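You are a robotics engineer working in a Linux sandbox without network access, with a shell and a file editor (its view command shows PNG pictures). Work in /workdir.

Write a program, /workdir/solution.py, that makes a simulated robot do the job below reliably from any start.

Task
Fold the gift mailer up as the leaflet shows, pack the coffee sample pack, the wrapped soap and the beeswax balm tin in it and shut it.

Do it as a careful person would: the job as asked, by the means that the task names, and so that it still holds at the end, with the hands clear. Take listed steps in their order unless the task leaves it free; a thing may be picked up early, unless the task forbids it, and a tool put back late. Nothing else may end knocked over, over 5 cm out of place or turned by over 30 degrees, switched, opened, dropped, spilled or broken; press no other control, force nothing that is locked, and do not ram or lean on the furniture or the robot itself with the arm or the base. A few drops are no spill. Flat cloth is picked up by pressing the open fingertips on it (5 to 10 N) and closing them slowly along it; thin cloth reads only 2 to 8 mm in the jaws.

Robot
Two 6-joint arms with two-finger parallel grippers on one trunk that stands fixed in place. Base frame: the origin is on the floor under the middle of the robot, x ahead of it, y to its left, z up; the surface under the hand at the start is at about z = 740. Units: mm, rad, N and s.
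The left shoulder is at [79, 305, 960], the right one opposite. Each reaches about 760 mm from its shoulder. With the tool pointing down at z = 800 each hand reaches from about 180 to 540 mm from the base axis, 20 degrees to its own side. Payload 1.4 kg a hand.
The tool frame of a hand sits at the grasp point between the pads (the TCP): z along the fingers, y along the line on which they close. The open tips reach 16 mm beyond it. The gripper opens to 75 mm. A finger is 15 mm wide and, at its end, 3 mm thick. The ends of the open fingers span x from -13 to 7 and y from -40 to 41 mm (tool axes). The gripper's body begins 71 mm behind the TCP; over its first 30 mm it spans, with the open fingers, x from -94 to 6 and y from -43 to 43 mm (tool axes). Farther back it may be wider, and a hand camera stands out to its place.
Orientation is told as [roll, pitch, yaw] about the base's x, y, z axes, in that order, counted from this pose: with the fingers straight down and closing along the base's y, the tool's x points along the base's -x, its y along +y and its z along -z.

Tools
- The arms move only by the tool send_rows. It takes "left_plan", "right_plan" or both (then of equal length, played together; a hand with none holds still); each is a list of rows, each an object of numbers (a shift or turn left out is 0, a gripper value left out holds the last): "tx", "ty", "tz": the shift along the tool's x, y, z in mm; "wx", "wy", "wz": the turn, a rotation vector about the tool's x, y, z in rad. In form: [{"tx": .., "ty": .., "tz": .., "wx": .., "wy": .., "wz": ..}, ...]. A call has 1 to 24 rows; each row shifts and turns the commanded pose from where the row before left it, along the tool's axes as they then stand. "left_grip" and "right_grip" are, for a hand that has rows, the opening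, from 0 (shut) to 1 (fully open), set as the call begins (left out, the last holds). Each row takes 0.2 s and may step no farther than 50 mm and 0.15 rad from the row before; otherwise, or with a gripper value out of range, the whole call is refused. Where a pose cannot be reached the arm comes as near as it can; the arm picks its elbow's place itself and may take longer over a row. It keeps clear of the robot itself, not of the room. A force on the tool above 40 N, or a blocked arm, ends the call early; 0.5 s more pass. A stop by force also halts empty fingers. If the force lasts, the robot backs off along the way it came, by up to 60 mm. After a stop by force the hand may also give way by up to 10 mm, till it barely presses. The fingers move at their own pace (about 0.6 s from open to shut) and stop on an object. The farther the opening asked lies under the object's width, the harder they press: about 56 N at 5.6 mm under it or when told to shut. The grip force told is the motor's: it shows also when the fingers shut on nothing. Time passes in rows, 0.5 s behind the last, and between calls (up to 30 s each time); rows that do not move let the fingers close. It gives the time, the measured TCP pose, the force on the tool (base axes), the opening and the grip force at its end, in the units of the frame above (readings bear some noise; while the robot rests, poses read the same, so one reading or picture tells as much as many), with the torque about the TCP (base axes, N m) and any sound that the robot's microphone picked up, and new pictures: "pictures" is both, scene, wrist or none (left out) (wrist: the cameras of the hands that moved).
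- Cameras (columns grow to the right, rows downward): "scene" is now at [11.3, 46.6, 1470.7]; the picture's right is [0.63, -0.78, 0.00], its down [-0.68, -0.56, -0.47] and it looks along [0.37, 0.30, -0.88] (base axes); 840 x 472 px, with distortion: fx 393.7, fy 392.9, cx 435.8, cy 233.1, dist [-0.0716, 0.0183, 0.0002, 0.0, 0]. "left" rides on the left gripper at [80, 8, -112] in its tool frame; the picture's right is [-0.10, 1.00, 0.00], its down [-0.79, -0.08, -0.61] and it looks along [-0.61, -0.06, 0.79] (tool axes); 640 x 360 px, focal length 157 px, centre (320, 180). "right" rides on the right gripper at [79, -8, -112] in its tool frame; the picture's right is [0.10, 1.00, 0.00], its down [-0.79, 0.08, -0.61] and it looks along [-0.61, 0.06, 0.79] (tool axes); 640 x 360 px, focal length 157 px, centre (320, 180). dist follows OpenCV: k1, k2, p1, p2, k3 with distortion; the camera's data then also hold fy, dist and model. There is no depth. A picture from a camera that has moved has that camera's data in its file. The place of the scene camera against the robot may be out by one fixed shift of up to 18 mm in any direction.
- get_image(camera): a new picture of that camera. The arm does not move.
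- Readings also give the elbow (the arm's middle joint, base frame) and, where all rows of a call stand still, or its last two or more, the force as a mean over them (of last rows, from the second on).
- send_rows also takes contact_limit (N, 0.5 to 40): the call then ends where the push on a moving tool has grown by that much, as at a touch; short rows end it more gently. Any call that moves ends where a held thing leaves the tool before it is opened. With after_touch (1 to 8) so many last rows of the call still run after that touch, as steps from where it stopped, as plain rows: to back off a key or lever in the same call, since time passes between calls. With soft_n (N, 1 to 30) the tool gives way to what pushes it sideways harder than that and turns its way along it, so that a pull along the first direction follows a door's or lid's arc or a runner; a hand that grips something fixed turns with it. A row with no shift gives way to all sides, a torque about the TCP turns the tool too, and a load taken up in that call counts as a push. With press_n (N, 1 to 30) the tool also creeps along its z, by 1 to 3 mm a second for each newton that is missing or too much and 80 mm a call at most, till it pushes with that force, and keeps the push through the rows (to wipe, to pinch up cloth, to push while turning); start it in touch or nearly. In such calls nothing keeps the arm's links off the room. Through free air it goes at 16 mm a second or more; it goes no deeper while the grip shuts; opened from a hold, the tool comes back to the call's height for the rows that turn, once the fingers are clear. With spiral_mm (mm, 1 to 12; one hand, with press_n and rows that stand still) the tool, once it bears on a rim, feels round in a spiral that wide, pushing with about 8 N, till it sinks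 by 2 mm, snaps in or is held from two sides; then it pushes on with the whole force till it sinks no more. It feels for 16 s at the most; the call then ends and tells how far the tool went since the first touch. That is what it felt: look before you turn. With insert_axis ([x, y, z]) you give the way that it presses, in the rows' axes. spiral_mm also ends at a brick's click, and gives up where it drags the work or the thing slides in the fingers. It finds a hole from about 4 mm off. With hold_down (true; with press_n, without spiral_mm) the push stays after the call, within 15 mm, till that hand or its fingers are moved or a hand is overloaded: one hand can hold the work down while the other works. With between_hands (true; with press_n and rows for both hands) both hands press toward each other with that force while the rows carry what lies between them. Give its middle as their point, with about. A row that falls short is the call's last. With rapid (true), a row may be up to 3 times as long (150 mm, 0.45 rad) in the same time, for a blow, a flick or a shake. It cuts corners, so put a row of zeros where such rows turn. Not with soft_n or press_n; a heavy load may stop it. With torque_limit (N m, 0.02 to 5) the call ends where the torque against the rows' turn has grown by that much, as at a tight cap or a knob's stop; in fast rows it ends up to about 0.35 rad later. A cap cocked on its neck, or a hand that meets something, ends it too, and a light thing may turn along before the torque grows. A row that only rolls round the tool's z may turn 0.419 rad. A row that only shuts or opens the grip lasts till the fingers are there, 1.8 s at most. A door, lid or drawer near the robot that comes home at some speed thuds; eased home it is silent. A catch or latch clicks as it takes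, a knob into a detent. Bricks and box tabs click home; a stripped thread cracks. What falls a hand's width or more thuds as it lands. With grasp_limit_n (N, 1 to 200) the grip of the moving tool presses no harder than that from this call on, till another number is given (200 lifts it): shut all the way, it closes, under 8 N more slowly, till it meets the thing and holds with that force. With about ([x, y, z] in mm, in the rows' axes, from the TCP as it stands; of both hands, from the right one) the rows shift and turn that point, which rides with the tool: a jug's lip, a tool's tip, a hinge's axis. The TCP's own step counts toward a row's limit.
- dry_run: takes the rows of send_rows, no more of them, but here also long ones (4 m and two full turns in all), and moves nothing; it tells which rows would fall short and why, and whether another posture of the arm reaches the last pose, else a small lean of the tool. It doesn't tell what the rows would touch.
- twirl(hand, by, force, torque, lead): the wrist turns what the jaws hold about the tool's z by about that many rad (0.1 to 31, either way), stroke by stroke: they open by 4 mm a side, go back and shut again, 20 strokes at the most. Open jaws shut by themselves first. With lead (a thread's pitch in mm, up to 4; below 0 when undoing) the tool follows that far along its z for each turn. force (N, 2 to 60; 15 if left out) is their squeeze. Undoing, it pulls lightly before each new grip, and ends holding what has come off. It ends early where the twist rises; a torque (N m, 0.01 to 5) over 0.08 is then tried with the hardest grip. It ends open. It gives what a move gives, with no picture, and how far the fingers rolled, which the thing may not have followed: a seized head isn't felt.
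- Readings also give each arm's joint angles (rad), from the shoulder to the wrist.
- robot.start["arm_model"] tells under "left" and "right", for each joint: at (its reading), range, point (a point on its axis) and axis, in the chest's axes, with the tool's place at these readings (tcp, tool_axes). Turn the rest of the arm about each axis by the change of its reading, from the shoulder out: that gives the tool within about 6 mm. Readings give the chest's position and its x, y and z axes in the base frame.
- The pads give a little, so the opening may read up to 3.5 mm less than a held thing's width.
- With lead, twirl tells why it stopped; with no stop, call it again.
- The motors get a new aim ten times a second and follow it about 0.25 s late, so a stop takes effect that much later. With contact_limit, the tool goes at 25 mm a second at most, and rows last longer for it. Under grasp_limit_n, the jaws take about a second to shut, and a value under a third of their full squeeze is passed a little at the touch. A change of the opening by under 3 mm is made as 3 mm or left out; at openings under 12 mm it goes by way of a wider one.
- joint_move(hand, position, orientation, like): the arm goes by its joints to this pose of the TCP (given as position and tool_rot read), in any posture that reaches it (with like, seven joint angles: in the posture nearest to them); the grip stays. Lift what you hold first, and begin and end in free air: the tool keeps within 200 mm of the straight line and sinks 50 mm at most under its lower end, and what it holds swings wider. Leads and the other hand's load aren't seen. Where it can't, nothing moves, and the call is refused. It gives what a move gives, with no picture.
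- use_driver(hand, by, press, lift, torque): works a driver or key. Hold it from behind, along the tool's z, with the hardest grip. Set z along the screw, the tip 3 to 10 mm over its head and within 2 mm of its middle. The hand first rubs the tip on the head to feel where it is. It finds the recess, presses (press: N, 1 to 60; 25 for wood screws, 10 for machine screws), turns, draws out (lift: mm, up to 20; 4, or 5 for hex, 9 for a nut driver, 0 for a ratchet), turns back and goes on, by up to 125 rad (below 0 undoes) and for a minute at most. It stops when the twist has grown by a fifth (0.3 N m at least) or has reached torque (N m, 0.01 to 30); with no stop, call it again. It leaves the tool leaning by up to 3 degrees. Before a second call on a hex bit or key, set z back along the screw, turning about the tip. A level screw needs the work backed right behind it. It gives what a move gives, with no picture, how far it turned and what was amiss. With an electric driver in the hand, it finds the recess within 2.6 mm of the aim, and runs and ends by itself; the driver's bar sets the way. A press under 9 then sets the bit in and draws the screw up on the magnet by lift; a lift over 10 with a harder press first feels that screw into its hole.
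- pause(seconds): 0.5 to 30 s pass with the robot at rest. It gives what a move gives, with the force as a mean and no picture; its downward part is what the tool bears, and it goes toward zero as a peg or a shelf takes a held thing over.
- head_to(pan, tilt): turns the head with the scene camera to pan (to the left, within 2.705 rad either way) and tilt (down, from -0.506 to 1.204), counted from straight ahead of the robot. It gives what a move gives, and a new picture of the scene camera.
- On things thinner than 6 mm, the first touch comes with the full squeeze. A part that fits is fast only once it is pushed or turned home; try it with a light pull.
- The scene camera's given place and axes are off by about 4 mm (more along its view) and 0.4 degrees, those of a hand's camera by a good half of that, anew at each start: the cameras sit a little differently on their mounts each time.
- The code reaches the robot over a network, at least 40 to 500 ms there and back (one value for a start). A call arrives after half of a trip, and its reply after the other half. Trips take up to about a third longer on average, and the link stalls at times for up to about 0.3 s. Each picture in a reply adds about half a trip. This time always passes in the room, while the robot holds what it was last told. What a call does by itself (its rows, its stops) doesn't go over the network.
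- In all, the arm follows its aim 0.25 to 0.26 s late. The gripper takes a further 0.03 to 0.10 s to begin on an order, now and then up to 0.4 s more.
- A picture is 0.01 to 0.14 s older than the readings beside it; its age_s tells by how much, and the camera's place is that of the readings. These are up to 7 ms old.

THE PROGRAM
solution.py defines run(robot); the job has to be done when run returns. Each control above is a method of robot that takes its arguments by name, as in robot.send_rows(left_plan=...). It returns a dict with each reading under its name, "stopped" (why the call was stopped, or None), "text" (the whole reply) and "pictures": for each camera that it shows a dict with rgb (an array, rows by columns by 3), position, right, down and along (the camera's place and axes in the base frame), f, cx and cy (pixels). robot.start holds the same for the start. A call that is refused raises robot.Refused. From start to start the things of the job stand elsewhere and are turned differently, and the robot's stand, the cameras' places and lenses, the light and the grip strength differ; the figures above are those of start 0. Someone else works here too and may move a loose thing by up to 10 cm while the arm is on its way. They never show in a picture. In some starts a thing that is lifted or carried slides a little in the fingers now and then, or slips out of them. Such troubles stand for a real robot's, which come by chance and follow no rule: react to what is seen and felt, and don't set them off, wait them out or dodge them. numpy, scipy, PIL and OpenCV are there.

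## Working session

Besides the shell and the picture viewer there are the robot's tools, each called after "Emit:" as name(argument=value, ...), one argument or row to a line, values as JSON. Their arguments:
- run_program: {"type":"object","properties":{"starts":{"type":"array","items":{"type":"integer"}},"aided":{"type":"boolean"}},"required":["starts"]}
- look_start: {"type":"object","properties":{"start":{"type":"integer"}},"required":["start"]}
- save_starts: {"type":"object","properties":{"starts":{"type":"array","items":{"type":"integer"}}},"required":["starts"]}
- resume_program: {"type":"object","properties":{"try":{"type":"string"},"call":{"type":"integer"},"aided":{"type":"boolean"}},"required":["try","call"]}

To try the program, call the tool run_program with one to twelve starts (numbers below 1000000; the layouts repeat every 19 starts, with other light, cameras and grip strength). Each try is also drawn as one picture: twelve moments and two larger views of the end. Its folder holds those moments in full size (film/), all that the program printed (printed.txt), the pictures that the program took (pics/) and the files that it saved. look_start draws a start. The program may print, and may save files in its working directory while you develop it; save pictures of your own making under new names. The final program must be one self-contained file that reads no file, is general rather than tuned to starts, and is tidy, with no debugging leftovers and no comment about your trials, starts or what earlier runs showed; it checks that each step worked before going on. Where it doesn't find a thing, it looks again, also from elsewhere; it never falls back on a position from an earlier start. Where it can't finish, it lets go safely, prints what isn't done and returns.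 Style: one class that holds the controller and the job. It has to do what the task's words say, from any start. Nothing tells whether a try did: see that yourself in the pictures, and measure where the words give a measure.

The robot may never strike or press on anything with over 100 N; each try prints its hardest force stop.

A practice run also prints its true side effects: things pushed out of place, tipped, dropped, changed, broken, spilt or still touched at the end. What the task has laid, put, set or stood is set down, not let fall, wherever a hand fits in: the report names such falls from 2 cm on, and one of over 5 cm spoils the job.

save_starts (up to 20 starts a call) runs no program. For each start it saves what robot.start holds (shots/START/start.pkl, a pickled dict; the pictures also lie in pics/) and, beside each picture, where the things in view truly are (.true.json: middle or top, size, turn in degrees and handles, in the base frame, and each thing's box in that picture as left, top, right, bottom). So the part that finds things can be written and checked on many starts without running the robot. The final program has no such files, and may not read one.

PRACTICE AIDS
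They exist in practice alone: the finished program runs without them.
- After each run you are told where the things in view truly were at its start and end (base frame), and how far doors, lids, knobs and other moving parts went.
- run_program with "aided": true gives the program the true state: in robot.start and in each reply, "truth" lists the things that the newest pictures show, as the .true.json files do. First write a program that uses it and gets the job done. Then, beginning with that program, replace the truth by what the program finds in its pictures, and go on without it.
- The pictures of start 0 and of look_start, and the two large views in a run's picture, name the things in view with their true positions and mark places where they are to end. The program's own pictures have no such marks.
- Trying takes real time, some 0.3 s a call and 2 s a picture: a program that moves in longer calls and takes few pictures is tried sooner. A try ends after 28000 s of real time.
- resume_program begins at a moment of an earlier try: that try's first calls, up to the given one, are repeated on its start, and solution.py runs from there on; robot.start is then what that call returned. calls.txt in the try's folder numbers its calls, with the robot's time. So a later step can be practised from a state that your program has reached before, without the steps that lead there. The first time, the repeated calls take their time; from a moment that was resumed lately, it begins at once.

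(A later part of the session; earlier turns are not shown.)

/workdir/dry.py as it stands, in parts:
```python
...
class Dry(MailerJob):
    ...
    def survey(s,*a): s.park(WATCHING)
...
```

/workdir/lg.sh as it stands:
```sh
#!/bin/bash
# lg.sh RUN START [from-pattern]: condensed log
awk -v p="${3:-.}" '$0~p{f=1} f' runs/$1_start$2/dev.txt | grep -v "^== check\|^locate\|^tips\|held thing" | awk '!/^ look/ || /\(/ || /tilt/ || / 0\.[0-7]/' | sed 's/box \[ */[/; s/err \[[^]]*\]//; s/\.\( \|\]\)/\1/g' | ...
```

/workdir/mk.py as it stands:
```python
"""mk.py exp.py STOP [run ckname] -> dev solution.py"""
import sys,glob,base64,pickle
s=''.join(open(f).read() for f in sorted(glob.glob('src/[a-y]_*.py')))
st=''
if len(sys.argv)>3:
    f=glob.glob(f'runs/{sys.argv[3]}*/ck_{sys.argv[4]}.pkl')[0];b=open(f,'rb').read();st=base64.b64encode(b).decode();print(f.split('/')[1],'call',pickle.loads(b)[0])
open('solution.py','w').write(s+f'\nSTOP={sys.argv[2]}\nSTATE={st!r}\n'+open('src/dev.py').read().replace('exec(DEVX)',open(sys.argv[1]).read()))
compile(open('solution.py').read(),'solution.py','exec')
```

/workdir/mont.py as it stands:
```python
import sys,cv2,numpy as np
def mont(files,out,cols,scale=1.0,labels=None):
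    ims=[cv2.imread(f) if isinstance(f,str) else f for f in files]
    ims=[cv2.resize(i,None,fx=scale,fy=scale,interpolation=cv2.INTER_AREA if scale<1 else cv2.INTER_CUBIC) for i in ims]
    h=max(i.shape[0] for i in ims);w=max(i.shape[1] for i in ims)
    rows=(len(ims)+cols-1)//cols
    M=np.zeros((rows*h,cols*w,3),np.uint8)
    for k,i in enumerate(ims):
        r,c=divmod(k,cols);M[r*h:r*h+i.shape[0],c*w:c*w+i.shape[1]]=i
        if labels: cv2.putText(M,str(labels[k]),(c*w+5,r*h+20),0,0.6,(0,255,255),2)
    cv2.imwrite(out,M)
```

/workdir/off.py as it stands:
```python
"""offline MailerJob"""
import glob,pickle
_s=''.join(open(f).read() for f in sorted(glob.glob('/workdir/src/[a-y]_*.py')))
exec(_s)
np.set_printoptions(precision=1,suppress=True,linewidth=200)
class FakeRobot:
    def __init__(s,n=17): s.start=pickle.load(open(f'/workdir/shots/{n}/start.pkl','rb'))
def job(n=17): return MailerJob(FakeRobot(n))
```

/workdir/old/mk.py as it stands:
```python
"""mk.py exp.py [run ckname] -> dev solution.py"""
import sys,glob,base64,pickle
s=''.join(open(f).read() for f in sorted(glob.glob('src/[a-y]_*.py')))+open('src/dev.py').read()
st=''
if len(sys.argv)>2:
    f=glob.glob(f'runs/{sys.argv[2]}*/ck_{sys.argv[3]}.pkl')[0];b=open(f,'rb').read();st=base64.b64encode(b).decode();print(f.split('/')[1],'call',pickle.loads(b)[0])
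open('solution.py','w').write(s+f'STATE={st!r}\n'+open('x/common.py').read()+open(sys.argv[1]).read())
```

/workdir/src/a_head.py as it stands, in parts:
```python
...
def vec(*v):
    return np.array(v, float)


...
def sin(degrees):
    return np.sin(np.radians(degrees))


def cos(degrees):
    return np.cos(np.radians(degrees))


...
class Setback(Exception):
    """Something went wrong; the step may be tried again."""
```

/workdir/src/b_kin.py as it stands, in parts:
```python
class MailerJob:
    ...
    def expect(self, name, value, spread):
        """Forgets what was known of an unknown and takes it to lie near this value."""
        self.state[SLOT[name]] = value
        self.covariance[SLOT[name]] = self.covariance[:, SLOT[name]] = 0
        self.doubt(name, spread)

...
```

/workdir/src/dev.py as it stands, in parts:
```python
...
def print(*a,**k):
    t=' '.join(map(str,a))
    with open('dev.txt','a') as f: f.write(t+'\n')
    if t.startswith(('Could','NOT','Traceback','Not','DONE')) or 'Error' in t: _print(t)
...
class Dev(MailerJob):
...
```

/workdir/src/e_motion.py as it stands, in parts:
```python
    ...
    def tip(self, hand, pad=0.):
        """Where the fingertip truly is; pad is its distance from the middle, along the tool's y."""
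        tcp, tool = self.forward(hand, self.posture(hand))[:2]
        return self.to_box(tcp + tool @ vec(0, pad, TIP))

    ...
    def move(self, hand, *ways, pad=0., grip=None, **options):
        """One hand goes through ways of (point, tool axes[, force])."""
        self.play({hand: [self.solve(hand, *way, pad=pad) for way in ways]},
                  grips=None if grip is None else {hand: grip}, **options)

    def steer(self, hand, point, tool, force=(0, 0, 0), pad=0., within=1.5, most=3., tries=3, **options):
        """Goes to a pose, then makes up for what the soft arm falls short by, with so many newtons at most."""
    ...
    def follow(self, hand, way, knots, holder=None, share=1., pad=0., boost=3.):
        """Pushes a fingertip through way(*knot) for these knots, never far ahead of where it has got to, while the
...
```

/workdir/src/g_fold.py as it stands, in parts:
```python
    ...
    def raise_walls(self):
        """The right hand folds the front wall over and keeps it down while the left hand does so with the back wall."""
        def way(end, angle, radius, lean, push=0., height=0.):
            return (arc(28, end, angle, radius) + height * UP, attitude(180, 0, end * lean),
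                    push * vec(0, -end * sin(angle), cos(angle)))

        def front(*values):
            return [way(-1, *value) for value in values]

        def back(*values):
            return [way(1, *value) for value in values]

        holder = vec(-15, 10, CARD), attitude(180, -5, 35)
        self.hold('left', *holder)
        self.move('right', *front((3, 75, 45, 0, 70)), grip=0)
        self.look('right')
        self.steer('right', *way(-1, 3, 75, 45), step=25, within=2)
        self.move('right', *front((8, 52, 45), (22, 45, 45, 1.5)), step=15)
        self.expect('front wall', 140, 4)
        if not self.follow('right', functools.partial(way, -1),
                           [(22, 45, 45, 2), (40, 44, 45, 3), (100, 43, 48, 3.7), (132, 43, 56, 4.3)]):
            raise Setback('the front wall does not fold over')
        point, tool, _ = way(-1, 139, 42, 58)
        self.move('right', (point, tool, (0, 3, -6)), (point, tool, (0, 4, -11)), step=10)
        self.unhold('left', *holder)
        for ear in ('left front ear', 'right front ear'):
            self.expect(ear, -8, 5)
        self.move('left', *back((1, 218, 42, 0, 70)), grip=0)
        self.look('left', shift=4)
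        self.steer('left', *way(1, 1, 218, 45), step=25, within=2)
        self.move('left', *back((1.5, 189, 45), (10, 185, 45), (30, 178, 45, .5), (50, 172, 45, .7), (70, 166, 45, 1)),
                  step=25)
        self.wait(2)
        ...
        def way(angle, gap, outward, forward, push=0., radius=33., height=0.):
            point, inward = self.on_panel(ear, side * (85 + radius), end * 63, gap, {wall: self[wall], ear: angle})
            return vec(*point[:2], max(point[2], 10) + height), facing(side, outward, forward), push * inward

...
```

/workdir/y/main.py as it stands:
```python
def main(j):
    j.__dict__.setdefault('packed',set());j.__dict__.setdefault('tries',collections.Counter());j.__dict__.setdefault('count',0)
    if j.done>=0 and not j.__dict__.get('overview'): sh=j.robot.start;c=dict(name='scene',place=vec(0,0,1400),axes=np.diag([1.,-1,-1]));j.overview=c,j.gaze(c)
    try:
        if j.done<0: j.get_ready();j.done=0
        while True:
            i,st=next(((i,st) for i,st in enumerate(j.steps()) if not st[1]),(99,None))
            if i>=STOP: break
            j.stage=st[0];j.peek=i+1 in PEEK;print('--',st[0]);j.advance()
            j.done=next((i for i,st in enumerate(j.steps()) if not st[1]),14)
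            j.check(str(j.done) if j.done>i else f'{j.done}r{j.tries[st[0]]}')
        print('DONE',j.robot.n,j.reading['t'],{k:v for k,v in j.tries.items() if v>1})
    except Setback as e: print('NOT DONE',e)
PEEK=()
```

Emit:
resume_program(
  try="089_start4",
  call=87,
  aided=true,
)

```text
start 4: the program ran to its end; ended at 306 s after 60 calls; force stops 0; side effects: none; picture: runs/091_start4/film.png
truly, at the start (base frame, mm): gift mailer middle [348.0, 231.0, 741.0], turned -36.0 degrees; coffee sample pack middle [321.0, -233.0, 756.0], turned -178.0 degrees; gift mailer inside top [351.0, 234.0, 743.0], turned -36.0 degrees; wrapped soap middle [318.0, -146.0, 756.0], turned -178.0 degrees; beeswax balm tin middle [316.0, -73.0, 756.0], turned -178.0 degrees; goods board middle [319.0, -158.0, 744.0], turned -178.0 degrees; gift mailer front wall middle [304.0, 170.0, 741.0], turned to 0.0 degrees (shut 90.0, open 0.0); gift mailer right front ear middle [390.0, 108.0, 741.0], turned to -0.0 degrees (shut 90.0, open 0.0); gift mailer right outer wall middle [441.0, 163.0, 741.0], turned to -0.0 degrees (shut 90.0, open 0.0); gift mailer right wall top middle [465.0, 145.0, 741.0], turned to -0.0 degrees (shut 90.0, open 0.0); gift mailer right inner wall middle [489.0, 128.0, 741.0], turned to 0.0 degrees (shut 90.0, open 0.0); gift mailer back wall middle [393.0, 292.0, 741.0], turned to -0.0 degrees (shut 90.0, open 0.0); gift mailer right back ear middle [478.0, 228.0, 741.0], turned to 0.0 degrees (shut 90.0, open 0.0); gift mailer left front ear middle [219.0, 234.0, 741.0], turned to -0.0 degrees (shut 90.0, open 0.0); gift mailer left outer wall middle [256.0, 299.0, 741.0], turned to -0.0 degrees (shut 90.0, open 0.0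); gift mailer left back ear middle [307.0, 353.0, 741.0], turned to 0.0 degrees (shut 90.0, open 0.0)
truly, at the end (base frame, mm): gift mailer middle [336.0, 182.0, 741.0], turned 2.0 degrees; coffee sample pack middle [321.0, -233.0, 756.0], turned -178.0 degrees; gift mailer inside top [336.0, 186.0, 743.0], turned 2.0 degrees; wrapped soap middle [318.0, -146.0, 756.0], turned -178.0 degrees; beeswax balm tin middle [316.0, -73.0, 756.0], turned -178.0 degrees; gift mailer tuck flap middle [328.0, 363.0, 828.0], turned to 26.9 degrees (shut 90.0, open 0.0); gift mailer lid middle [330.0, 320.0, 776.0], turned to 38.2 degrees (shut 90.0, open 0.0); gift mailer right lid wing middle [426.0, 324.0, 776.0], turned to 0.1 degrees (shut 90.0, open 0.0); goods board middle [319.0, -158.0, 744.0], turned -178.0 degrees; gift mailer left lid wing middle [234.0, 316.0, 776.0], turned to 0.1 degrees (shut 90.0, open 0.0); gift mailer front wall middle [339.0, 109.0, 752.0], turned to 24.2 degrees (shut 90.0, open 0.0); gift mailer right front ear middle [445.0, 115.0, 751.0], turned to -1.1 degrees (shut 90.0, open 0.0); gift mailer back wall middle [333.0, 258.0, 743.0], turned to 3.2 degrees (shut 90.0, open 0.0); gift mailer right back ear middle [439.0, 260.0, 743.0], turned to 0.0 degrees (shut 90.0, open 0.0); gift mailer left front ear middle [233.0, 106.0, 752.0], turned to 0.5 degrees (shut 90.0, open 0.0); gift mailer left back ear middle [227.0, 252.0, 743.0], turned to 0.1 degrees (shut 90.0, open 0.0)
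truly, parts that move: gift mailer front wall turns from 90 (shut) to 0 (open) degrees: 0 at the start, 0 to 58.3 on the way, 24.2 at the end; gift mailer right front ear turns from 90 (shut) to 0 (open) degrees: -0 at the start, -1.1 to 0.1 on the way, -1.1 at the end; gift mailer right outer wall turns from 90 (shut) to 0 (open) degrees: -0 at the start, -0 to 5 on the way, 0.1 at the end; gift mailer right wall top turns from 90 (shut) to 0 (open) degrees: -0 at the start, -0 to -0 on the way, 0 at the end; gift mailer right inner wall turns from 90 (shut) to 0 (open) degrees: 0 at the start, 0 to 0 on the way, -0 at the end; gift mailer back wall turns from 90 (shut) to 0 (open) degrees: -0 at the start, -0 to 16.2 on the way, 3.2 at the end; gift mailer right back ear turns from 90 (shut) to 0 (open) degrees: 0 at the start, 0 to 0 on the way, 0 at the end; gift mailer left front ear turns from 90 (shut) to 0 (open) degrees: -0 at the start, -0 to 0.6 on the way, 0.5 at the end
NOT DONE the mailer is not to be seen
```

```bash
cd /workdir; cat runs/091_start4/dev.txt | cut -c1-200; ls runs/091_start4; cat sh.py
```

```text
-- raise the walls
 look 89 l 1.00 box [333. 263.   4.] err [13.5  0.8  0.3] 
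 look 93 r 0.96 box [333. 263.   4.] err [13.7  1.3 -0. ] 
 look 109 l 0.97 box [333. 263.   4.] err [16.7  1.7  0.2] fw=23(127) lfe=1(-8) rfe=0(-8)
 survey 147 0.63 box [336. 182.   2.] err [13.3 82.5  1.9] fw=24(82) bw=3(78) l=38(-0) tf=27 
NOT DONE the mailer is not to be seen
calls.txt
dev.txt
film
film.png
log.pkl
pics
printed.txt
solution.py
ways.pkl
"""sh.py RUN START n[:cam]... -> v/a.png with overlays"""
from tk import *
import sys
L=load(sys.argv[1],sys.argv[2]);ims=[];j=job(17)
for n in sys.argv[3:]:
    e=[e for e in L if e['n']==int(n)][0];j,s=restore(e,j);j.doubt('box',(3,3,2));j.fit([s]);ims.append(cv2.resize(draw(j,s),(640,360)))
    print(n,e['name'],[f"{h[0]} {j.tip(h).round()}" for h in HANDS])
mont(ims,'v/a.png',2)
```

View /workdir/runs/091_start4/film.png

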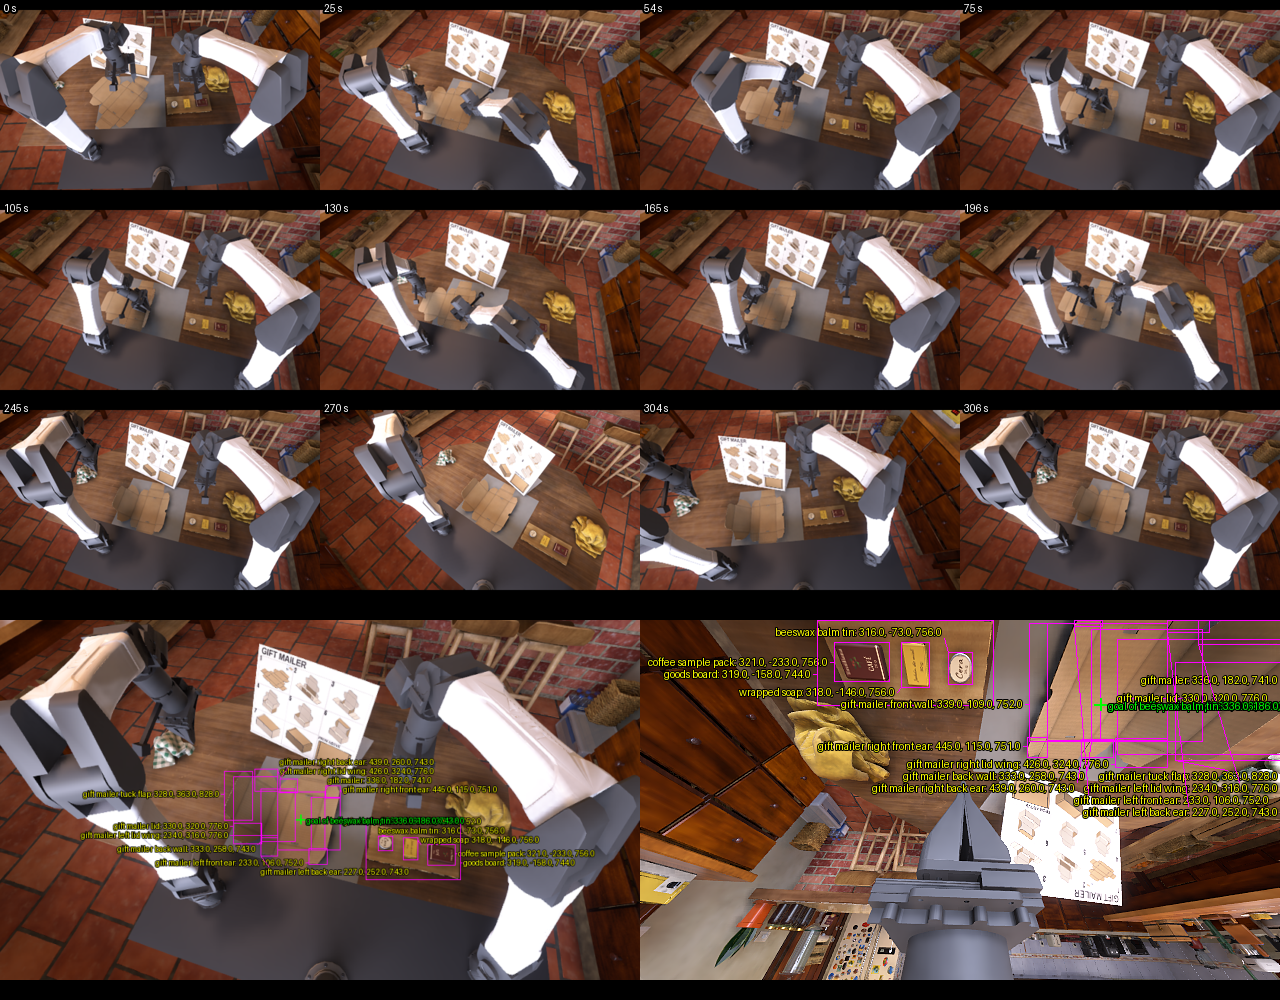

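```bash
cd /workdir; sed -i 's/^PEEK=.*/PEEK=(3,);Dev.verbose=True/' y/main.py; cat y/base.py y/main.py > y/run.py; cat > y/x1.py <<'E'
def main(j):
    j.peek=True;Dev.verbose=True
    try:
        o=j.unhold
        def stop(*a): raise Setback('stop')
        j.unhold=stop
        j.raise_walls()
    except Setback as e: print('NOT DONE',e)
E
cat y/base.py y/x1.py > y/x.py; python mk.py y/x.py 3 089_start4 2
```

```text
089_start4 call 87
```

Emit:
resume_program(
  try="089_start4",
  call=87,
  aided=true,
)

```text
start 4: the program ran to its end; ended at 204 s after 36 calls; force stops 0; side effects: parcel box is still touched; parcel box front is still touched; picture: runs/092_start4/film.png
truly, at the start (base frame, mm): gift mailer middle [348.0, 231.0, 741.0], turned -36.0 degrees; coffee sample pack middle [321.0, -233.0, 756.0], turned -178.0 degrees; gift mailer inside top [351.0, 234.0, 743.0], turned -36.0 degrees; wrapped soap middle [318.0, -146.0, 756.0], turned -178.0 degrees; beeswax balm tin middle [316.0, -73.0, 756.0], turned -178.0 degrees; goods board middle [319.0, -158.0, 744.0], turned -178.0 degrees; gift mailer front wall middle [304.0, 170.0, 741.0], turned to 0.0 degrees (shut 90.0, open 0.0); gift mailer right front ear middle [390.0, 108.0, 741.0], turned to -0.0 degrees (shut 90.0, open 0.0); gift mailer right outer wall middle [441.0, 163.0, 741.0], turned to -0.0 degrees (shut 90.0, open 0.0); gift mailer right wall top middle [465.0, 145.0, 741.0], turned to -0.0 degrees (shut 90.0, open 0.0); gift mailer right inner wall middle [489.0, 128.0, 741.0], turned to 0.0 degrees (shut 90.0, open 0.0); gift mailer back wall middle [393.0, 292.0, 741.0], turned to -0.0 degrees (shut 90.0, open 0.0); gift mailer right back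 ear middle [478.0, 228.0, 741.0], turned to 0.0 degrees (shut 90.0, open 0.0); gift mailer left front ear middle [219.0, 234.0, 741.0], turned to -0.0 degrees (shut 90.0, open 0.0); gift mailer left outer wall middle [256.0, 299.0, 741.0], turned to -0.0 degrees (shut 90.0, open 0.0); gift mailer left back ear middle [307.0, 353.0, 741.0], turned to 0.0 degrees (shut 90.0, open 0.0)
truly, at the end (base frame, mm): gift mailer middle [333.0, 263.0, 741.0], turned 4.0 degrees; coffee sample pack middle [321.0, -233.0, 756.0], turned -178.0 degrees; gift mailer inside top [332.0, 267.0, 743.0], turned 4.0 degrees; wrapped soap middle [318.0, -146.0, 756.0], turned -178.0 degrees; beeswax balm tin middle [316.0, -73.0, 756.0], turned -178.0 degrees; gift mailer front wall middle [337.0, 190.0, 752.0], turned to 23.2 degrees (shut 90.0, open 0.0); gift mailer back wall middle [328.0, 338.0, 742.0], turned to 0.0 degrees (shut 90.0, open 0.0); gift mailer right front ear middle [443.0, 197.0, 751.0], turned to 0.1 degrees (shut 90.0, open 0.0); gift mailer left outer wall middle [218.0, 256.0, 742.0], turned to 0.0 degrees (shut 90.0, open 0.0); gift mailer right outer wall middle [447.0, 270.0, 741.0], turned to 0.0 degrees (shut 90.0, open 0.0); gift mailer left back ear middle [222.0, 330.0, 742.0], turned to 0.1 degrees (shut 90.0, open 0.0); gift mailer left front ear middle [231.0, 184.0, 752.0], turned to 0.6 degrees (shut 90.0, open 0.0); gift mailer right back ear middle [434.0, 343.0, 742.0], turned to 0.0 degrees (shut 90.0, open 0.0); gift mailer lid middle [323.0, 412.0, 742.0], turned to -0.0 degrees (shut 90.0, open 0.0); gift mailer right wall top middle [477.0, 272.0, 741.0], turned to 0.0 degrees (shut 90.0, open 0.0); gift mailer left wall top middle [188.0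, 254.0, 742.0], turned to -0.0 degrees (shut 90.0, open 0.0)
truly, parts that move: gift mailer front wall turns from 90 (shut) to 0 (open) degrees: 0 at the start, 0 to 30.4 on the way, 23.2 at the end; gift mailer right front ear turns from 90 (shut) to 0 (open) degrees: -0 at the start, -0 to 0.1 on the way, 0.1 at the end; gift mailer right outer wall turns from 90 (shut) to 0 (open) degrees: -0 at the start, -0 to -0 on the way, 0 at the end; gift mailer right wall top turns from 90 (shut) to 0 (open) degrees: -0 at the start, -0 to -0 on the way, 0 at the end; gift mailer right inner wall turns from 90 (shut) to 0 (open) degrees: 0 at the start, 0 to 0 on the way, -0 at the end; gift mailer back wall turns from 90 (shut) to 0 (open) degrees: -0 at the start, -0 to -0 on the way, 0 at the end; gift mailer right back ear turns from 90 (shut) to 0 (open) degrees: 0 at the start, 0 to 0 on the way, 0 at the end; gift mailer left front ear turns from 90 (shut) to 0 (open) degrees: -0 at the start, -0 to 0.6 on the way, 0.6 at the end
NOT DONE stop
```

```bash
cd /workdir; cat runs/092_start4/dev.txt | tr -s ' ' | cut -c1-160
```

```text
 peek 89 l [-10. 8. 95.] [333. 263. 4.] fw=30
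 look 90 l 1.00 box [333. 263. 4.] err [13.5 0.9 0.3] 
 peek 92 l [-7. 8. 22.] [333. 263. 4.] fw=30
 peek 94 l [-8. 11. 4.] [333. 263. 4.] fw=30
 peek 96 r [ 26. -131. 74.] [333. 263. 4.] fw=30
 look 97 r 0.97 box [333. 263. 4.] err [13.7 1.3 -0. ] 
 peek 99 r [ 24. -134. 3.] [333. 263. 4.] fw=30
 peek 101 r [ 27. -130. 3.] [333. 263. 4.] fw=30
 peek 103 r [ 27. -130. 3.] [333. 263. 4.] fw=30
 peek 105 r [ 30. -96. 20.] [333. 263. 4.] fw=30
 peek 107 r [ 29. -87. 29.] [333. 263. 4.] fw=30
 f 7 [ 28. -87. 24.] [-1. 0. -5.] [0. 1.3 2.1]
 peek 109 r [ 28. -76. 38.] [333. 263. 4.] fw=30
 f 18 [ 28. -80. 33.] [ 0. -3. -6.] [0. 2.4 1.3]
 peek 111 r [ 29. -64. 50.] [333. 263. 4.] fw=30
 f 32 [ 28. -69. 40.] [ -1. -5. -10.] [0.1 3.1 0.3]
 peek 113 r [ 25. -50. 45.] [333. 263. 4.] fw=30
 f 48 [ 28. -53. 44.] [ 3. -4. -1.] [ 0.2 4.1 -1. ]
 peek 115 r [ 25. -42. 39.] [333. 263. 4.] fw=30
 f 58 [ 28. -43. 44.] [ 3. -0. 5.] [ 0.4 4.2 -1.6]
 peek 117 r [ 29. -37. 36.] [333. 263. 4.] fw=30
 f 66 [ 28. -35. 42.] [-1. 2. 6.] [ 0.5 3.9 -1.8]
 peek 119 r [ 27. -33. 30.] [333. 263. 4.] fw=30
 f 74 [ 28. -28. 39.] [1. 5. 9.] [ 0.3 3.6 -1.7]
 peek 121 r [ 25. -27. 25.] [333. 263. 4.] fw=30
 f 80 [ 28. -23. 35.] [ 3. 5. 11.] [ 0.3 3.7 -1.8]
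 peek 123 r [ 20. -34. -5.] [333. 263. 4.] fw=23
NOT DONE stop
```

```bash
cd /workdir; grep -n -A32 "def raise_walls" runs/089_start4/solution.py | sed -n 10,33p; for s in 4 6; do ./lg.sh 089 $s "raise the walls" | head -14; done; for s in 1 2 8 16; do ./lg.sh 089 $s "prise up the front" | head -16 | grep survey; done
```

```text
1100-        def back(*values):
1101-            return [way(1, *value) for value in values]
1102-
1103-        holder = vec(-15, 10, CARD), attitude(180, -5, 35)
1104-        self.hold('left', *holder)
1105-        self.move('right', *front((3, 75, 45, 0, 70)), grip=0)
1106-        self.look('right')
1107-        self.steer('right', *way(-1, 3, 75, 45), step=25, within=2)
1108-        self.expect('front wall', 140, 4)
1109-        self.move('right', *front((6, 47, 45), (20, 44, 45, 1), (40, 43, 45, 2), (60, 43, 45, 2.5), (80, 43, 45, 3),
1110-                                  (100, 43, 48, 4), (120, 43, 52, 4.5), (135, 43, 56, 5)), step=15)
1111-        point, tool, _ = way(-1, 139, 42, 58)
1112-        self.move('right', (point, tool, (0, 3, -6)), (point, tool, (0, 4, -11)), step=10)
1113-        self.unhold('left', *holder)
1114-        for ear in ('left front ear', 'right front ear'):
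1115-            self.expect(ear, -8, 5)
1116-        self.move('left', *back((1, 218, 42, 0, 70)), grip=0)
1117-        self.look('left', shift=4)
1118-        self.steer('left', *way(1, 1, 218, 45), step=25, within=2)
1119-        self.move('left', *back((1.5, 189, 45), (10, 185, 45), (30, 178, 45, .5), (50, 172, 45, .7), (70, 166, 45, 1)),
1120-                  step=25)
1121-        self.wait(2)
1122-        self.move('left', *back((50, 172, 45, .5), (30, 178, 50), (3, 170, 60)), step=25)
1123-        self.move('left', *back((4, 100, 60), (7, 42, 60, .5)), step=20)
-- raise the walls
 look 89 l 1.00 [333 263 4] 
 look 101 l 0.97 [333 263 4] fw=24(127) lfe=1(-8) rfe=0(-8)
!! 109 ['stopped in row 13 (left hand): the force on the tool passed its limit at 40 N (the readings are from after the']
 survey 132 0.65 [333 177 3] fw=24(82) bw=26(78) l=12(-0) tf=22(28) 
NOT DONE the mailer is not to be seen
-- raise the walls
 look 88 r 0.99 [367 177 3] 
 look 95 l 0.90 [366 196 7] tilt 1 fw=42(149) lfe=0(-5) rfe=0(-7)
 survey 108 0.96 [368 184 4] fw=39 bw=43(52) l=20(3) tf=26(38) 
-- raise the walls
 look 110 l 0.80 [368 184 4] bw=43(52) l=20(4) tf=26(38)
 look 114 r 0.94 [368 185 4] bw=38(51) l=18(5)
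 look 121 l 0.48 [367 201 6] tilt 36 fw=43(140) bw=38(51) l=18(5) tf=25(38) lfe=1(-8) rfe=1(-8)
Could not raise the walls this time: the mailer does not show where it should be.
 survey 133 0.82 [367 198 5] tilt 38 bw=38(51) l=18(5) tf=25(38) lfe=1(-6) 
-- raise the walls
Could not raise the walls this time: the left hand cannot reach [236 -34 950].
 survey 140 0.79 [367 202 5] tilt 38 fw=43(143) bw=38(51) l=18(5) tf=25(38) lfe=1(-5) rfe=1(-4) 
-- raise the walls
 survey 14 0.99 [331 204 -91] 
 survey 23 1.00 [358 191 -42] 
 survey 32 0.99 [371 174 -2] 
 survey 41 0.99 [374 166 6] 
 survey 57 0.98 [375 167 6] 
 survey 73 0.99 [375 166 6] fw=25 
 survey 12 0.99 [331 177 -55] 
 survey 21 0.99 [336 166 -25] 
 survey 30 0.98 [352 168 -6] 
 survey 39 0.98 [371 177 3] 
 survey 55 0.99 [372 174 3] 
 survey 71 0.99 [372 172 3] fw=24 
 survey 87 0.99 [372 172 3] fw=24 tf=3 
 survey 13 0.99 [361 217 -85] 
 survey 22 0.99 [352 199 -40] 
 survey 31 0.97 [350 179 -6] 
 survey 40 0.98 [364 177 3] 
 survey 56 0.98 [364 175 3] fw=25 
 survey 72 0.99 [364 176 3] fw=25 tf=26 
 survey 12 0.97 [397 124 107] 
 survey 21 0.98 [393 140 61] 
 survey 30 0.99 [372 170 11] 
 survey 46 0.99 [372 169 11] fw=25 
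 survey 62 0.97 [372 170 11] fw=25 tf=26 
 survey 89 0.96 [360 196 15] fw=85 bw=77 tf=25 
 survey 103 0.99 [400 212 -83] tf=25 
```

```bash
cd /workdir; python - <<'E'
import re
p='src/g_fold.py';s=open(p).read()
s=s.replace("""                    push * vec(0, -end * sin(angle), cos(angle)))
""","""                    push * vec(0, -end * sin(max(angle, 40)), cos(max(angle, 40))))
""")
s=s.replace("""        self.move('right', *front((8, 52, 45), (22, 45, 45, 1.5)), step=15)
        self.expect('front wall', 140, 4)
        if not self.follow('right', functools.partial(way, -1),
                           [(22, 45, 45, 2), (40, 44, 45, 3), (100, 43, 48, 3.7), (132, 43, 56, 4.3)]):
            raise Setback('the front wall does not fold over')
        point, tool, _ = way(-1, 139, 42, 58)
        self.move('right', (point, tool, (0, 3, -6)), (point, tool, (0, 4, -11)), step=10)
""","""        self.steer('right', *way(-1, 6, 41, 48), step=15, within=3, most=1.5, tries=2)
        point, tool, _ = way(-1, 139, 41, 58)
        if self.follow('right', functools.partial(way, -1),
                       [(6, 41, 48, .7), (30, 39, 48, 2.5), (60, 39, 48, 3.3), (100, 39, 48, 4), (132, 40, 56, 4.6)]):
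            self.move('right', (point, tool, (0, 3, -6)), (point, tool, (0, 4, -11)), step=10)
        if self.tip('right')[1] < -40 or self.tip('right')[2] < 6:
            raise Setback('the front wall does not fold over')
        self.expect('front wall', 140, 4)
""")
open(p,'w').write(s)
E
cat > y/x1.py <<'E'
def main(j):
    j.peek=True;Dev.verbose=True
    try:
        j.raise_walls();j.peek=False;j.survey(['front wall','back wall'])
    except Setback as e: print('NOT DONE',e)
E
cat y/base.py y/x1.py > y/x.py; python mk.py y/x.py 3 089_start4 2
```

```text
089_start4 call 87
```

Emit:
resume_program(
  try="089_start4",
  call=87,
  aided=true,
)

```text
start 4: the program ran to its end; ended at 214 s after 54 calls; force stops 0; side effects: parcel box is still touched; parcel box front is still touched; picture: runs/093_start4/film.png
truly, at the start (base frame, mm): gift mailer middle [348.0, 231.0, 741.0], turned -36.0 degrees; coffee sample pack middle [321.0, -233.0, 756.0], turned -178.0 degrees; gift mailer inside top [351.0, 234.0, 743.0], turned -36.0 degrees; wrapped soap middle [318.0, -146.0, 756.0], turned -178.0 degrees; beeswax balm tin middle [316.0, -73.0, 756.0], turned -178.0 degrees; goods board middle [319.0, -158.0, 744.0], turned -178.0 degrees; gift mailer front wall middle [304.0, 170.0, 741.0], turned to 0.0 degrees (shut 90.0, open 0.0); gift mailer right front ear middle [390.0, 108.0, 741.0], turned to -0.0 degrees (shut 90.0, open 0.0); gift mailer right outer wall middle [441.0, 163.0, 741.0], turned to -0.0 degrees (shut 90.0, open 0.0); gift mailer right wall top middle [465.0, 145.0, 741.0], turned to -0.0 degrees (shut 90.0, open 0.0); gift mailer right inner wall middle [489.0, 128.0, 741.0], turned to 0.0 degrees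 (shut 90.0, open 0.0); gift mailer back wall middle [393.0, 292.0, 741.0], turned to -0.0 degrees (shut 90.0, open 0.0); gift mailer right back ear middle [478.0, 228.0, 741.0], turned to 0.0 degrees (shut 90.0, open 0.0); gift mailer left front ear middle [219.0, 234.0, 741.0], turned to -0.0 degrees (shut 90.0, open 0.0); gift mailer left outer wall middle [256.0, 299.0, 741.0], turned to -0.0 degrees (shut 90.0, open 0.0); gift mailer left back ear middle [307.0, 353.0, 741.0], turned to 0.0 degrees (shut 90.0, open 0.0)
truly, at the end (base frame, mm): gift mailer middle [333.0, 263.0, 741.0], turned 4.0 degrees; coffee sample pack middle [321.0, -233.0, 756.0], turned -178.0 degrees; gift mailer inside top [332.0, 267.0, 743.0], turned 4.0 degrees; wrapped soap middle [318.0, -146.0, 756.0], turned -178.0 degrees; beeswax balm tin middle [316.0, -73.0, 756.0], turned -178.0 degrees; gift mailer front wall middle [336.0, 201.0, 764.0], turned to 59.8 degrees (shut 90.0, open 0.0); gift mailer back wall middle [328.0, 338.0, 742.0], turned to 0.0 degrees (shut 90.0, open 0.0); gift mailer right front ear middle [442.0, 208.0, 763.0], turned to 0.1 degrees (shut 90.0, open 0.0); gift mailer left outer wall middle [218.0, 256.0, 742.0], turned to 0.0 degrees (shut 90.0, open 0.0); gift mailer left back ear middle [222.0, 330.0, 742.0], turned to 0.1 degrees (shut 90.0, open 0.0); gift mailer right outer wall middle [447.0, 270.0, 742.0], turned to 0.0 degrees (shut 90.0, open 0.0); gift mailer left front ear middle [231.0, 195.0, 763.0], turned to 0.6 degrees (shut 90.0, open 0.0); gift mailer right back ear middle [434.0, 344.0, 742.0], turned to 0.0 degrees (shut 90.0, open 0.0); gift mailer lid middle [323.0, 412.0, 742.0], turned to -0.0 degrees (shut 90.0, open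 0.0); gift mailer left wall top middle [188.0, 254.0, 742.0], turned to -0.0 degrees (shut 90.0, open 0.0); gift mailer right wall top middle [477.0, 272.0, 742.0], turned to 0.0 degrees (shut 90.0, open 0.0)
truly, parts that move: gift mailer front wall turns from 90 (shut) to 0 (open) degrees: 0 at the start, 0 to 105.2 on the way, 59.8 at the end; gift mailer right front ear turns from 90 (shut) to 0 (open) degrees: -0 at the start, -0 to 0.1 on the way, 0.1 at the end; gift mailer right outer wall turns from 90 (shut) to 0 (open) degrees: -0 at the start, -0 to -0 on the way, 0 at the end; gift mailer right wall top turns from 90 (shut) to 0 (open) degrees: -0 at the start, -0 to -0 on the way, 0 at the end; gift mailer right inner wall turns from 90 (shut) to 0 (open) degrees: 0 at the start, 0 to 0 on the way, -0 at the end; gift mailer back wall turns from 90 (shut) to 0 (open) degrees: -0 at the start, -0 to -0 on the way, 0 at the end; gift mailer right back ear turns from 90 (shut) to 0 (open) degrees: 0 at the start, 0 to 0 on the way, 0 at the end; gift mailer left front ear turns from 90 (shut) to 0 (open) degrees: -0 at the start, -0 to 0.6 on the way, 0.6 at the end
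NOT DONE the front wall does not fold over
```

```bash
cd /workdir; cat runs/093_start4/dev.txt | sed 's/\.\( \|\]\)/\1/g' | tr -s ' ' | cut -c1-160
```

```text
 peek 89 l [-10 8 95] [333 263 4] fw=30
 look 90 l 1.00 box [333 263 4] err [13.6 0.9 0.3] 
 peek 92 l [-8 7 22] [333 263 4] fw=30
 peek 94 l [-8 10 4] [333 263 4] fw=30
 peek 96 r [ 26 -132 73] [333 263 4] fw=30
 look 97 r 0.97 box [333 263 4] err [13.7 1.3 -0 ] 
 peek 99 r [ 26 -135 3] [333 263 4] fw=30
 peek 101 r [ 26 -131 3] [333 263 4] fw=30
 peek 103 r [ 26 -131 3] [333 263 4] fw=30
 peek 105 r [ 26 -103 -0] [333 263 4] fw=30
 peek 107 r [ 26 -100 1] [333 263 4] fw=30
 peek 109 r [ 28 -95 8] [333 263 4] fw=30
 f 7 [ 28 -88 12] [0 7 4] [0 0.9 1.1]
 peek 111 r [ 29 -89 15] [333 263 4] fw=32
 f 8 [ 28 -87 13] [-1 1 -2] [0.3 2.7 1.2]
 peek 113 r [ 28 -84 20] [333 263 4] fw=37
 f 16 [ 28 -83 20] [0 1 1] [0.3 3.6 1.4]
 peek 115 r [ 27 -80 26] [333 263 4] fw=44
 f 22 [ 28 -80 25] [ 1 0 -0] [0.3 3.9 1.7]
 peek 117 r [ 27 -77 29] [333 263 4] fw=49
 f 29 [ 28 -75 31] [1 2 2] [0.4 4.5 1.5]
 peek 119 r [ 27 -73 33] [333 263 4] fw=55
 f 34 [ 28 -72 33] [1 1 0] [0.4 5.2 1.5]
 peek 121 r [ 27 -69 35] [333 263 4] fw=61
 f 40 [ 28 -66 36] [1 2 2] [0.5 5.8 1.1]
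 peek 123 r [ 27 -63 37] [333 263 4] fw=68
 f 44 [ 28 -63 38] [1 1 0] [0.5 6.5 0.9]
 peek 125 r [ 27 -56 40] [333 263 4] fw=78
 f 50 [ 28 -57 40] [ 1 -1 -0] [0.6 7 0.1]
 peek 127 r [ 26 -46 41] [333 263 4] fw=91
 f 58 [ 28 -49 40] [ 2 -3 -1] [ 0.7 7.2 -1 ]
 peek 129 r [ 30 -41 36] [333 263 4] fw=98
 f 68 [ 28 -39 39] [-2 2 3] [ 0.7 6.8 -2.4]
 peek 131 r [ 30 -36 33] [333 263 4] fw=105
 f 74 [ 28 -33 38] [-2 3 4] [ 0.5 6.6 -2.9]
 peek 133 r [ 24 -42 13] [333 263 4] fw=104
 f 79 [ 28 -28 35] [ 4 14 22] [ 0.3 6.3 -3.4]
 peek 135 r [ 22 -44 6] [333 263 4] fw=98
 f 84 [ 28 -24 33] [ 6 20 27] [ 0.4 6.9 -3.1]
 peek 137 r [ 22 -44 6] [333 263 4] fw=98
 f 87 [ 28 -22 31] [ 6 22 25] [ 0.4 7.1 -3.8]
 peek 139 r [ 22 -45 3] [333 263 4] fw=90
 f 87 [ 28 -22 31] [ 6 23 28] [ 0.4 7.4 -4.3]
 peek 141 r [ 23 -49 -7] [333 263 4] fw=60
NOT DONE the front wall does not fold over
```

```bash
cd /workdir; cat dry.py; cat t31.py; cat tk.py
```

```text
"""offline rehearsal: records ways per step, and clearance of hands to the tall panels"""
from off import *
class Dry(MailerJob):
    def __init__(s,n=17):
        MailerJob.__init__(s,FakeRobot(n));s.ways=[];s.last={};s.stage='';s.reading=dict(s.reading);s.q={h:s.inverse(h,*WATCHING[h])[0] for h in HANDS};s.paths=[];s.open={h:75 for h in HANDS}
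    def solve(s,hand,point,tool,*f,pad=0.):
        s.ways.append((s.stage,hand,np.array(point),tool,f,pad));s.last[hand]=(np.array(point)-tool[:,1]*pad,tool)
        return s.command(hand,point,tool,pad=pad)[0]
    def tip(s,h,pad=0.): p,R=s.last[h];return p+R[:,1]*pad
    def posture(s,h): return s.q[h]
    def play(s,paths,step=40,grips=None,**k):
        s.open.update(grips or {})
        for i in range(max(map(len,paths.values()))):
            new={**s.q,**{h:p[min(i,len(p)-1)] for h,p in paths.items()}};s.paths.append((s.stage,s.q,new,s.state.copy(),dict(s.open),list(paths)));s.q=new
        for h in grips or {}: s.reading[h+'_opening']=max(grips[h],2.2)
    def grip(s,h,o,l=200): s.reading[h+'_opening']=max(o,s.width);s.open[h]=max(o,s.width);s.clicks+=1
    def wait(s,t): pass
    def cells(s,p): return p
    def look(s,*a,**k): pass
    def shoot(s,n): pass
    def locate(s,*a): return True
    def spot(s,*a): return [1]
    def is_packed(s,n): s.park(PARKED);return False
    def survey(s,*a): s.park(WATCHING)
def rehearse(st=None,n=17,only=None):
    import io,contextlib
    from t20 import layout
    j=Dry(n);T=layout(n);j.goods={g:(vec(*T[g]['centre'][:2],765),T[g]['yaw']+90*('cof' in g)) for g in GOODS};last=None
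    for what,done,stage,action,cr in list(j.steps()):
        pose=(st or {}).get(stage,STATIONS[stage][0]);j.width=2.2
        with contextlib.redirect_stdout(io.StringIO()):
            if last and last!=stage: j.stage='carry to '+stage;j.carry(np.linspace(j['box'],pose,10));j.survey()
            j.state[SLOT['box']]=pose;last=stage;j.stage=what;j.width=53 if 'prise' in what else GOODS[what[9:]][0][1] if 'pack' in what else 2.2
            action();j.survey()
        if 'tuck' in what and 'prise' in what: j.expect('tuck flap',25,1)
    return j
def near(j,state,hand,q,op):
    """least distance of the hand's bulk (not the last 25 mm of the fingers) to lid, wings, tuck"""
    keep=j.state;j.state=state;F=j.frames();tcp,R=j.forward(hand,q)[:2]
    pts=np.concatenate([(np.array([(x,y,1.35) for x in range(-125,126,8) for y in range(102,245,8) if j.panel_at(vec(x,y))==list(PANELS).index(p)])@F[p][0].T+F[p][1]) for p in('lid','tuck flap','left lid wing','right lid wing')])
    W=j.to_world(pts);j.state=keep
    big=SPHERES[:,4]>20;d=(np.linalg.norm(j.spheres(hand,q)[big][:,None]-W,axis=2)-SPHERES[big,4][:,None]).min()
    L=(W-tcp)@R;box=lambda lo,hi:np.linalg.norm(np.maximum(np.maximum(np.array(lo)-L,L-hi),0),axis=1).min()
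    w=op/2
    return min(d,box((-94,-43,-150),(7,43,-71)),box((7,-28,-140),(105,28,-85)),box((-94,-w-25,-71),(7,w+25,-48))),np.linalg.norm(L-(0,0,8),axis=1).min()
if __name__=='__main__':
    j=rehearse();rep={}
    for st,a,b,state,op,hs in j.paths:
        r=rep.setdefault(st,dict(gap=999,bulk=(999,),plat=999))
        for f in np.linspace(0,1,6)[1:]:
            q={h:a[h]+f*(b[h]-a[h]) for h in HANDS};r['gap']=min(r['gap'],j.arm_gap(q['left'],q['right']))
            for h in hs:
                d=near(j,state,h,q[h],op[h])[0];r['plat']=min(r['plat'],j.platform_gap(h,q[h]))
                if d<r['bulk'][0]: k=j.state;j.state=state;t,R=j.forward(h,q[h])[:2];r['bulk']=(round(d),h,j.to_box(t+R[:,2]*16).round(),f);j.state=k
    for st,r in rep.items(): print(st,round(r['gap']),round(r['plat']),*r['bulk'])
    stage={w:s for w,_,s,*_ in j.steps()}
    for st in stage:
        j.state[SLOT['box']]=STATIONS[stage[st]][0]
        rs=[(round(j.command(h,p,R,*f,pad=pad)[1]),h,p.round()) for s,h,p,R,f,pad in j.ways if s==st]
        print(st,*[x for x in sorted(rs,key=lambda r:r[0])[:3] if x[0]<10])
from dry import *
import sys
j=rehearse()
for st,a,b,state,op,hs in j.paths:
    if sys.argv[1] not in st: continue
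    g=min(j.arm_gap(*[a[h]+f*(b[h]-a[h]) for h in HANDS]) for f in np.linspace(0,1,6)[1:])
    if g<28:
        j.state=state;d=np.linalg.norm(j.spheres('left',b['left'])[:,None]-j.spheres('right',b['right']),axis=2)-SPHERES[:,4]-SPHERES[:,4][:,None]
        print(round(g),hs,[j.to_box(j.forward(h,b[h])[0]).round() for h in HANDS],np.unravel_index(d.argmin(),d.shape))
"""tracker test helpers"""
from off import *
import time
from mont import mont
OFF17={'left':[.43,-1.3,1.55,-1.1,1.88,1.2],'right':[-.18,.16,.74,-.93,.42,1.48]}
def short(n): return ''.join(w[0] for w in n.split())
def truth(d,ang):
    T={t['name'].replace('gift mailer ',''):t for t in d.get('truth',[])}
    for n in CREASES:
        if n in T: ang[n]=T[n]['now']
    if 'gift mailer' not in T: return None
    PV={n:PANELS[n][1] for n in('front wall','back wall','left outer wall','right outer wall') if n in T}
    A=np.array([(0,0)]+list(PV.values()),float);B=np.array([T['gift mailer']['centre'][:2]]+[T[n]['pivot'][:2] for n in PV],float)
    a=A-A.mean(0);c=B-B.mean(0)
    y=np.degrees(np.arctan2((a[:,0]*c[:,1]-a[:,1]*c[:,0]).sum(),(a*c).sum())) if len(A)>3 else T['gift mailer']['yaw']
    return np.r_[B.mean(0)-turned(UP,y)[:2,:2]@A.mean(0),y,T['gift mailer']['tilt']]
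def draw(j,shot,k=2,crop=True):
    cam=j.corrected(shot);e=j.edges(cam);im=cv2.resize(shot['rgb'][...,::-1],None,fx=k,fy=k,interpolation=cv2.INTER_CUBIC)
    if len(e['weight']):
        ev=j.evidence(cam,e,np.arange(-1.5,1.6,.5)).max(1)
        for p,v in zip(e['pixels'],ev): cv2.circle(im,np.int32(np.round(((p+.5)*k-.5)*8)),8,(0,255,0) if v>.3 else (0,0,255),-1,cv2.LINE_AA,3)
    for c in cv2.findContours(cv2.resize(shot['hidden'],None,fx=k,fy=k),1,2)[0]: cv2.polylines(im,[c],True,(255,200,0),1)
    if crop and shot['name']=='scene':
        c=(project(cam,j.to_world((0,40,30)))[0]*k).astype(int);c=np.clip(c,(160*k,90*k),(im.shape[1]-160*k,im.shape[0]-90*k))
        im=cv2.resize(im[c[1]-90*k:c[1]+90*k,c[0]-160*k:c[0]+160*k],None,fx=2,fy=2)
    return im
def log(r): return pickle.load(open(glob.glob(f'/workdir/runs/{r}*/log.pkl')[0],'rb'))
def load(r,s=None):
    return pickle.load(open(sorted(glob.glob(f'/workdir/runs/{r}_start{"*" if s is None else s}/log.pkl'))[0],'rb'))
def restore(e,j=None):
    """job and shot as they stood at a logged picture"""
    j=j or job(17);j.reading=e['reading'];j.state=e['state'].copy();j.covariance=e['cov'].astype(float);j.cast=dict(e['cast'])
    p=dict(e['picture']);p['rgb']=cv2.imdecode(p['rgb'],1);return j,j.develop(e['name'],p)
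```

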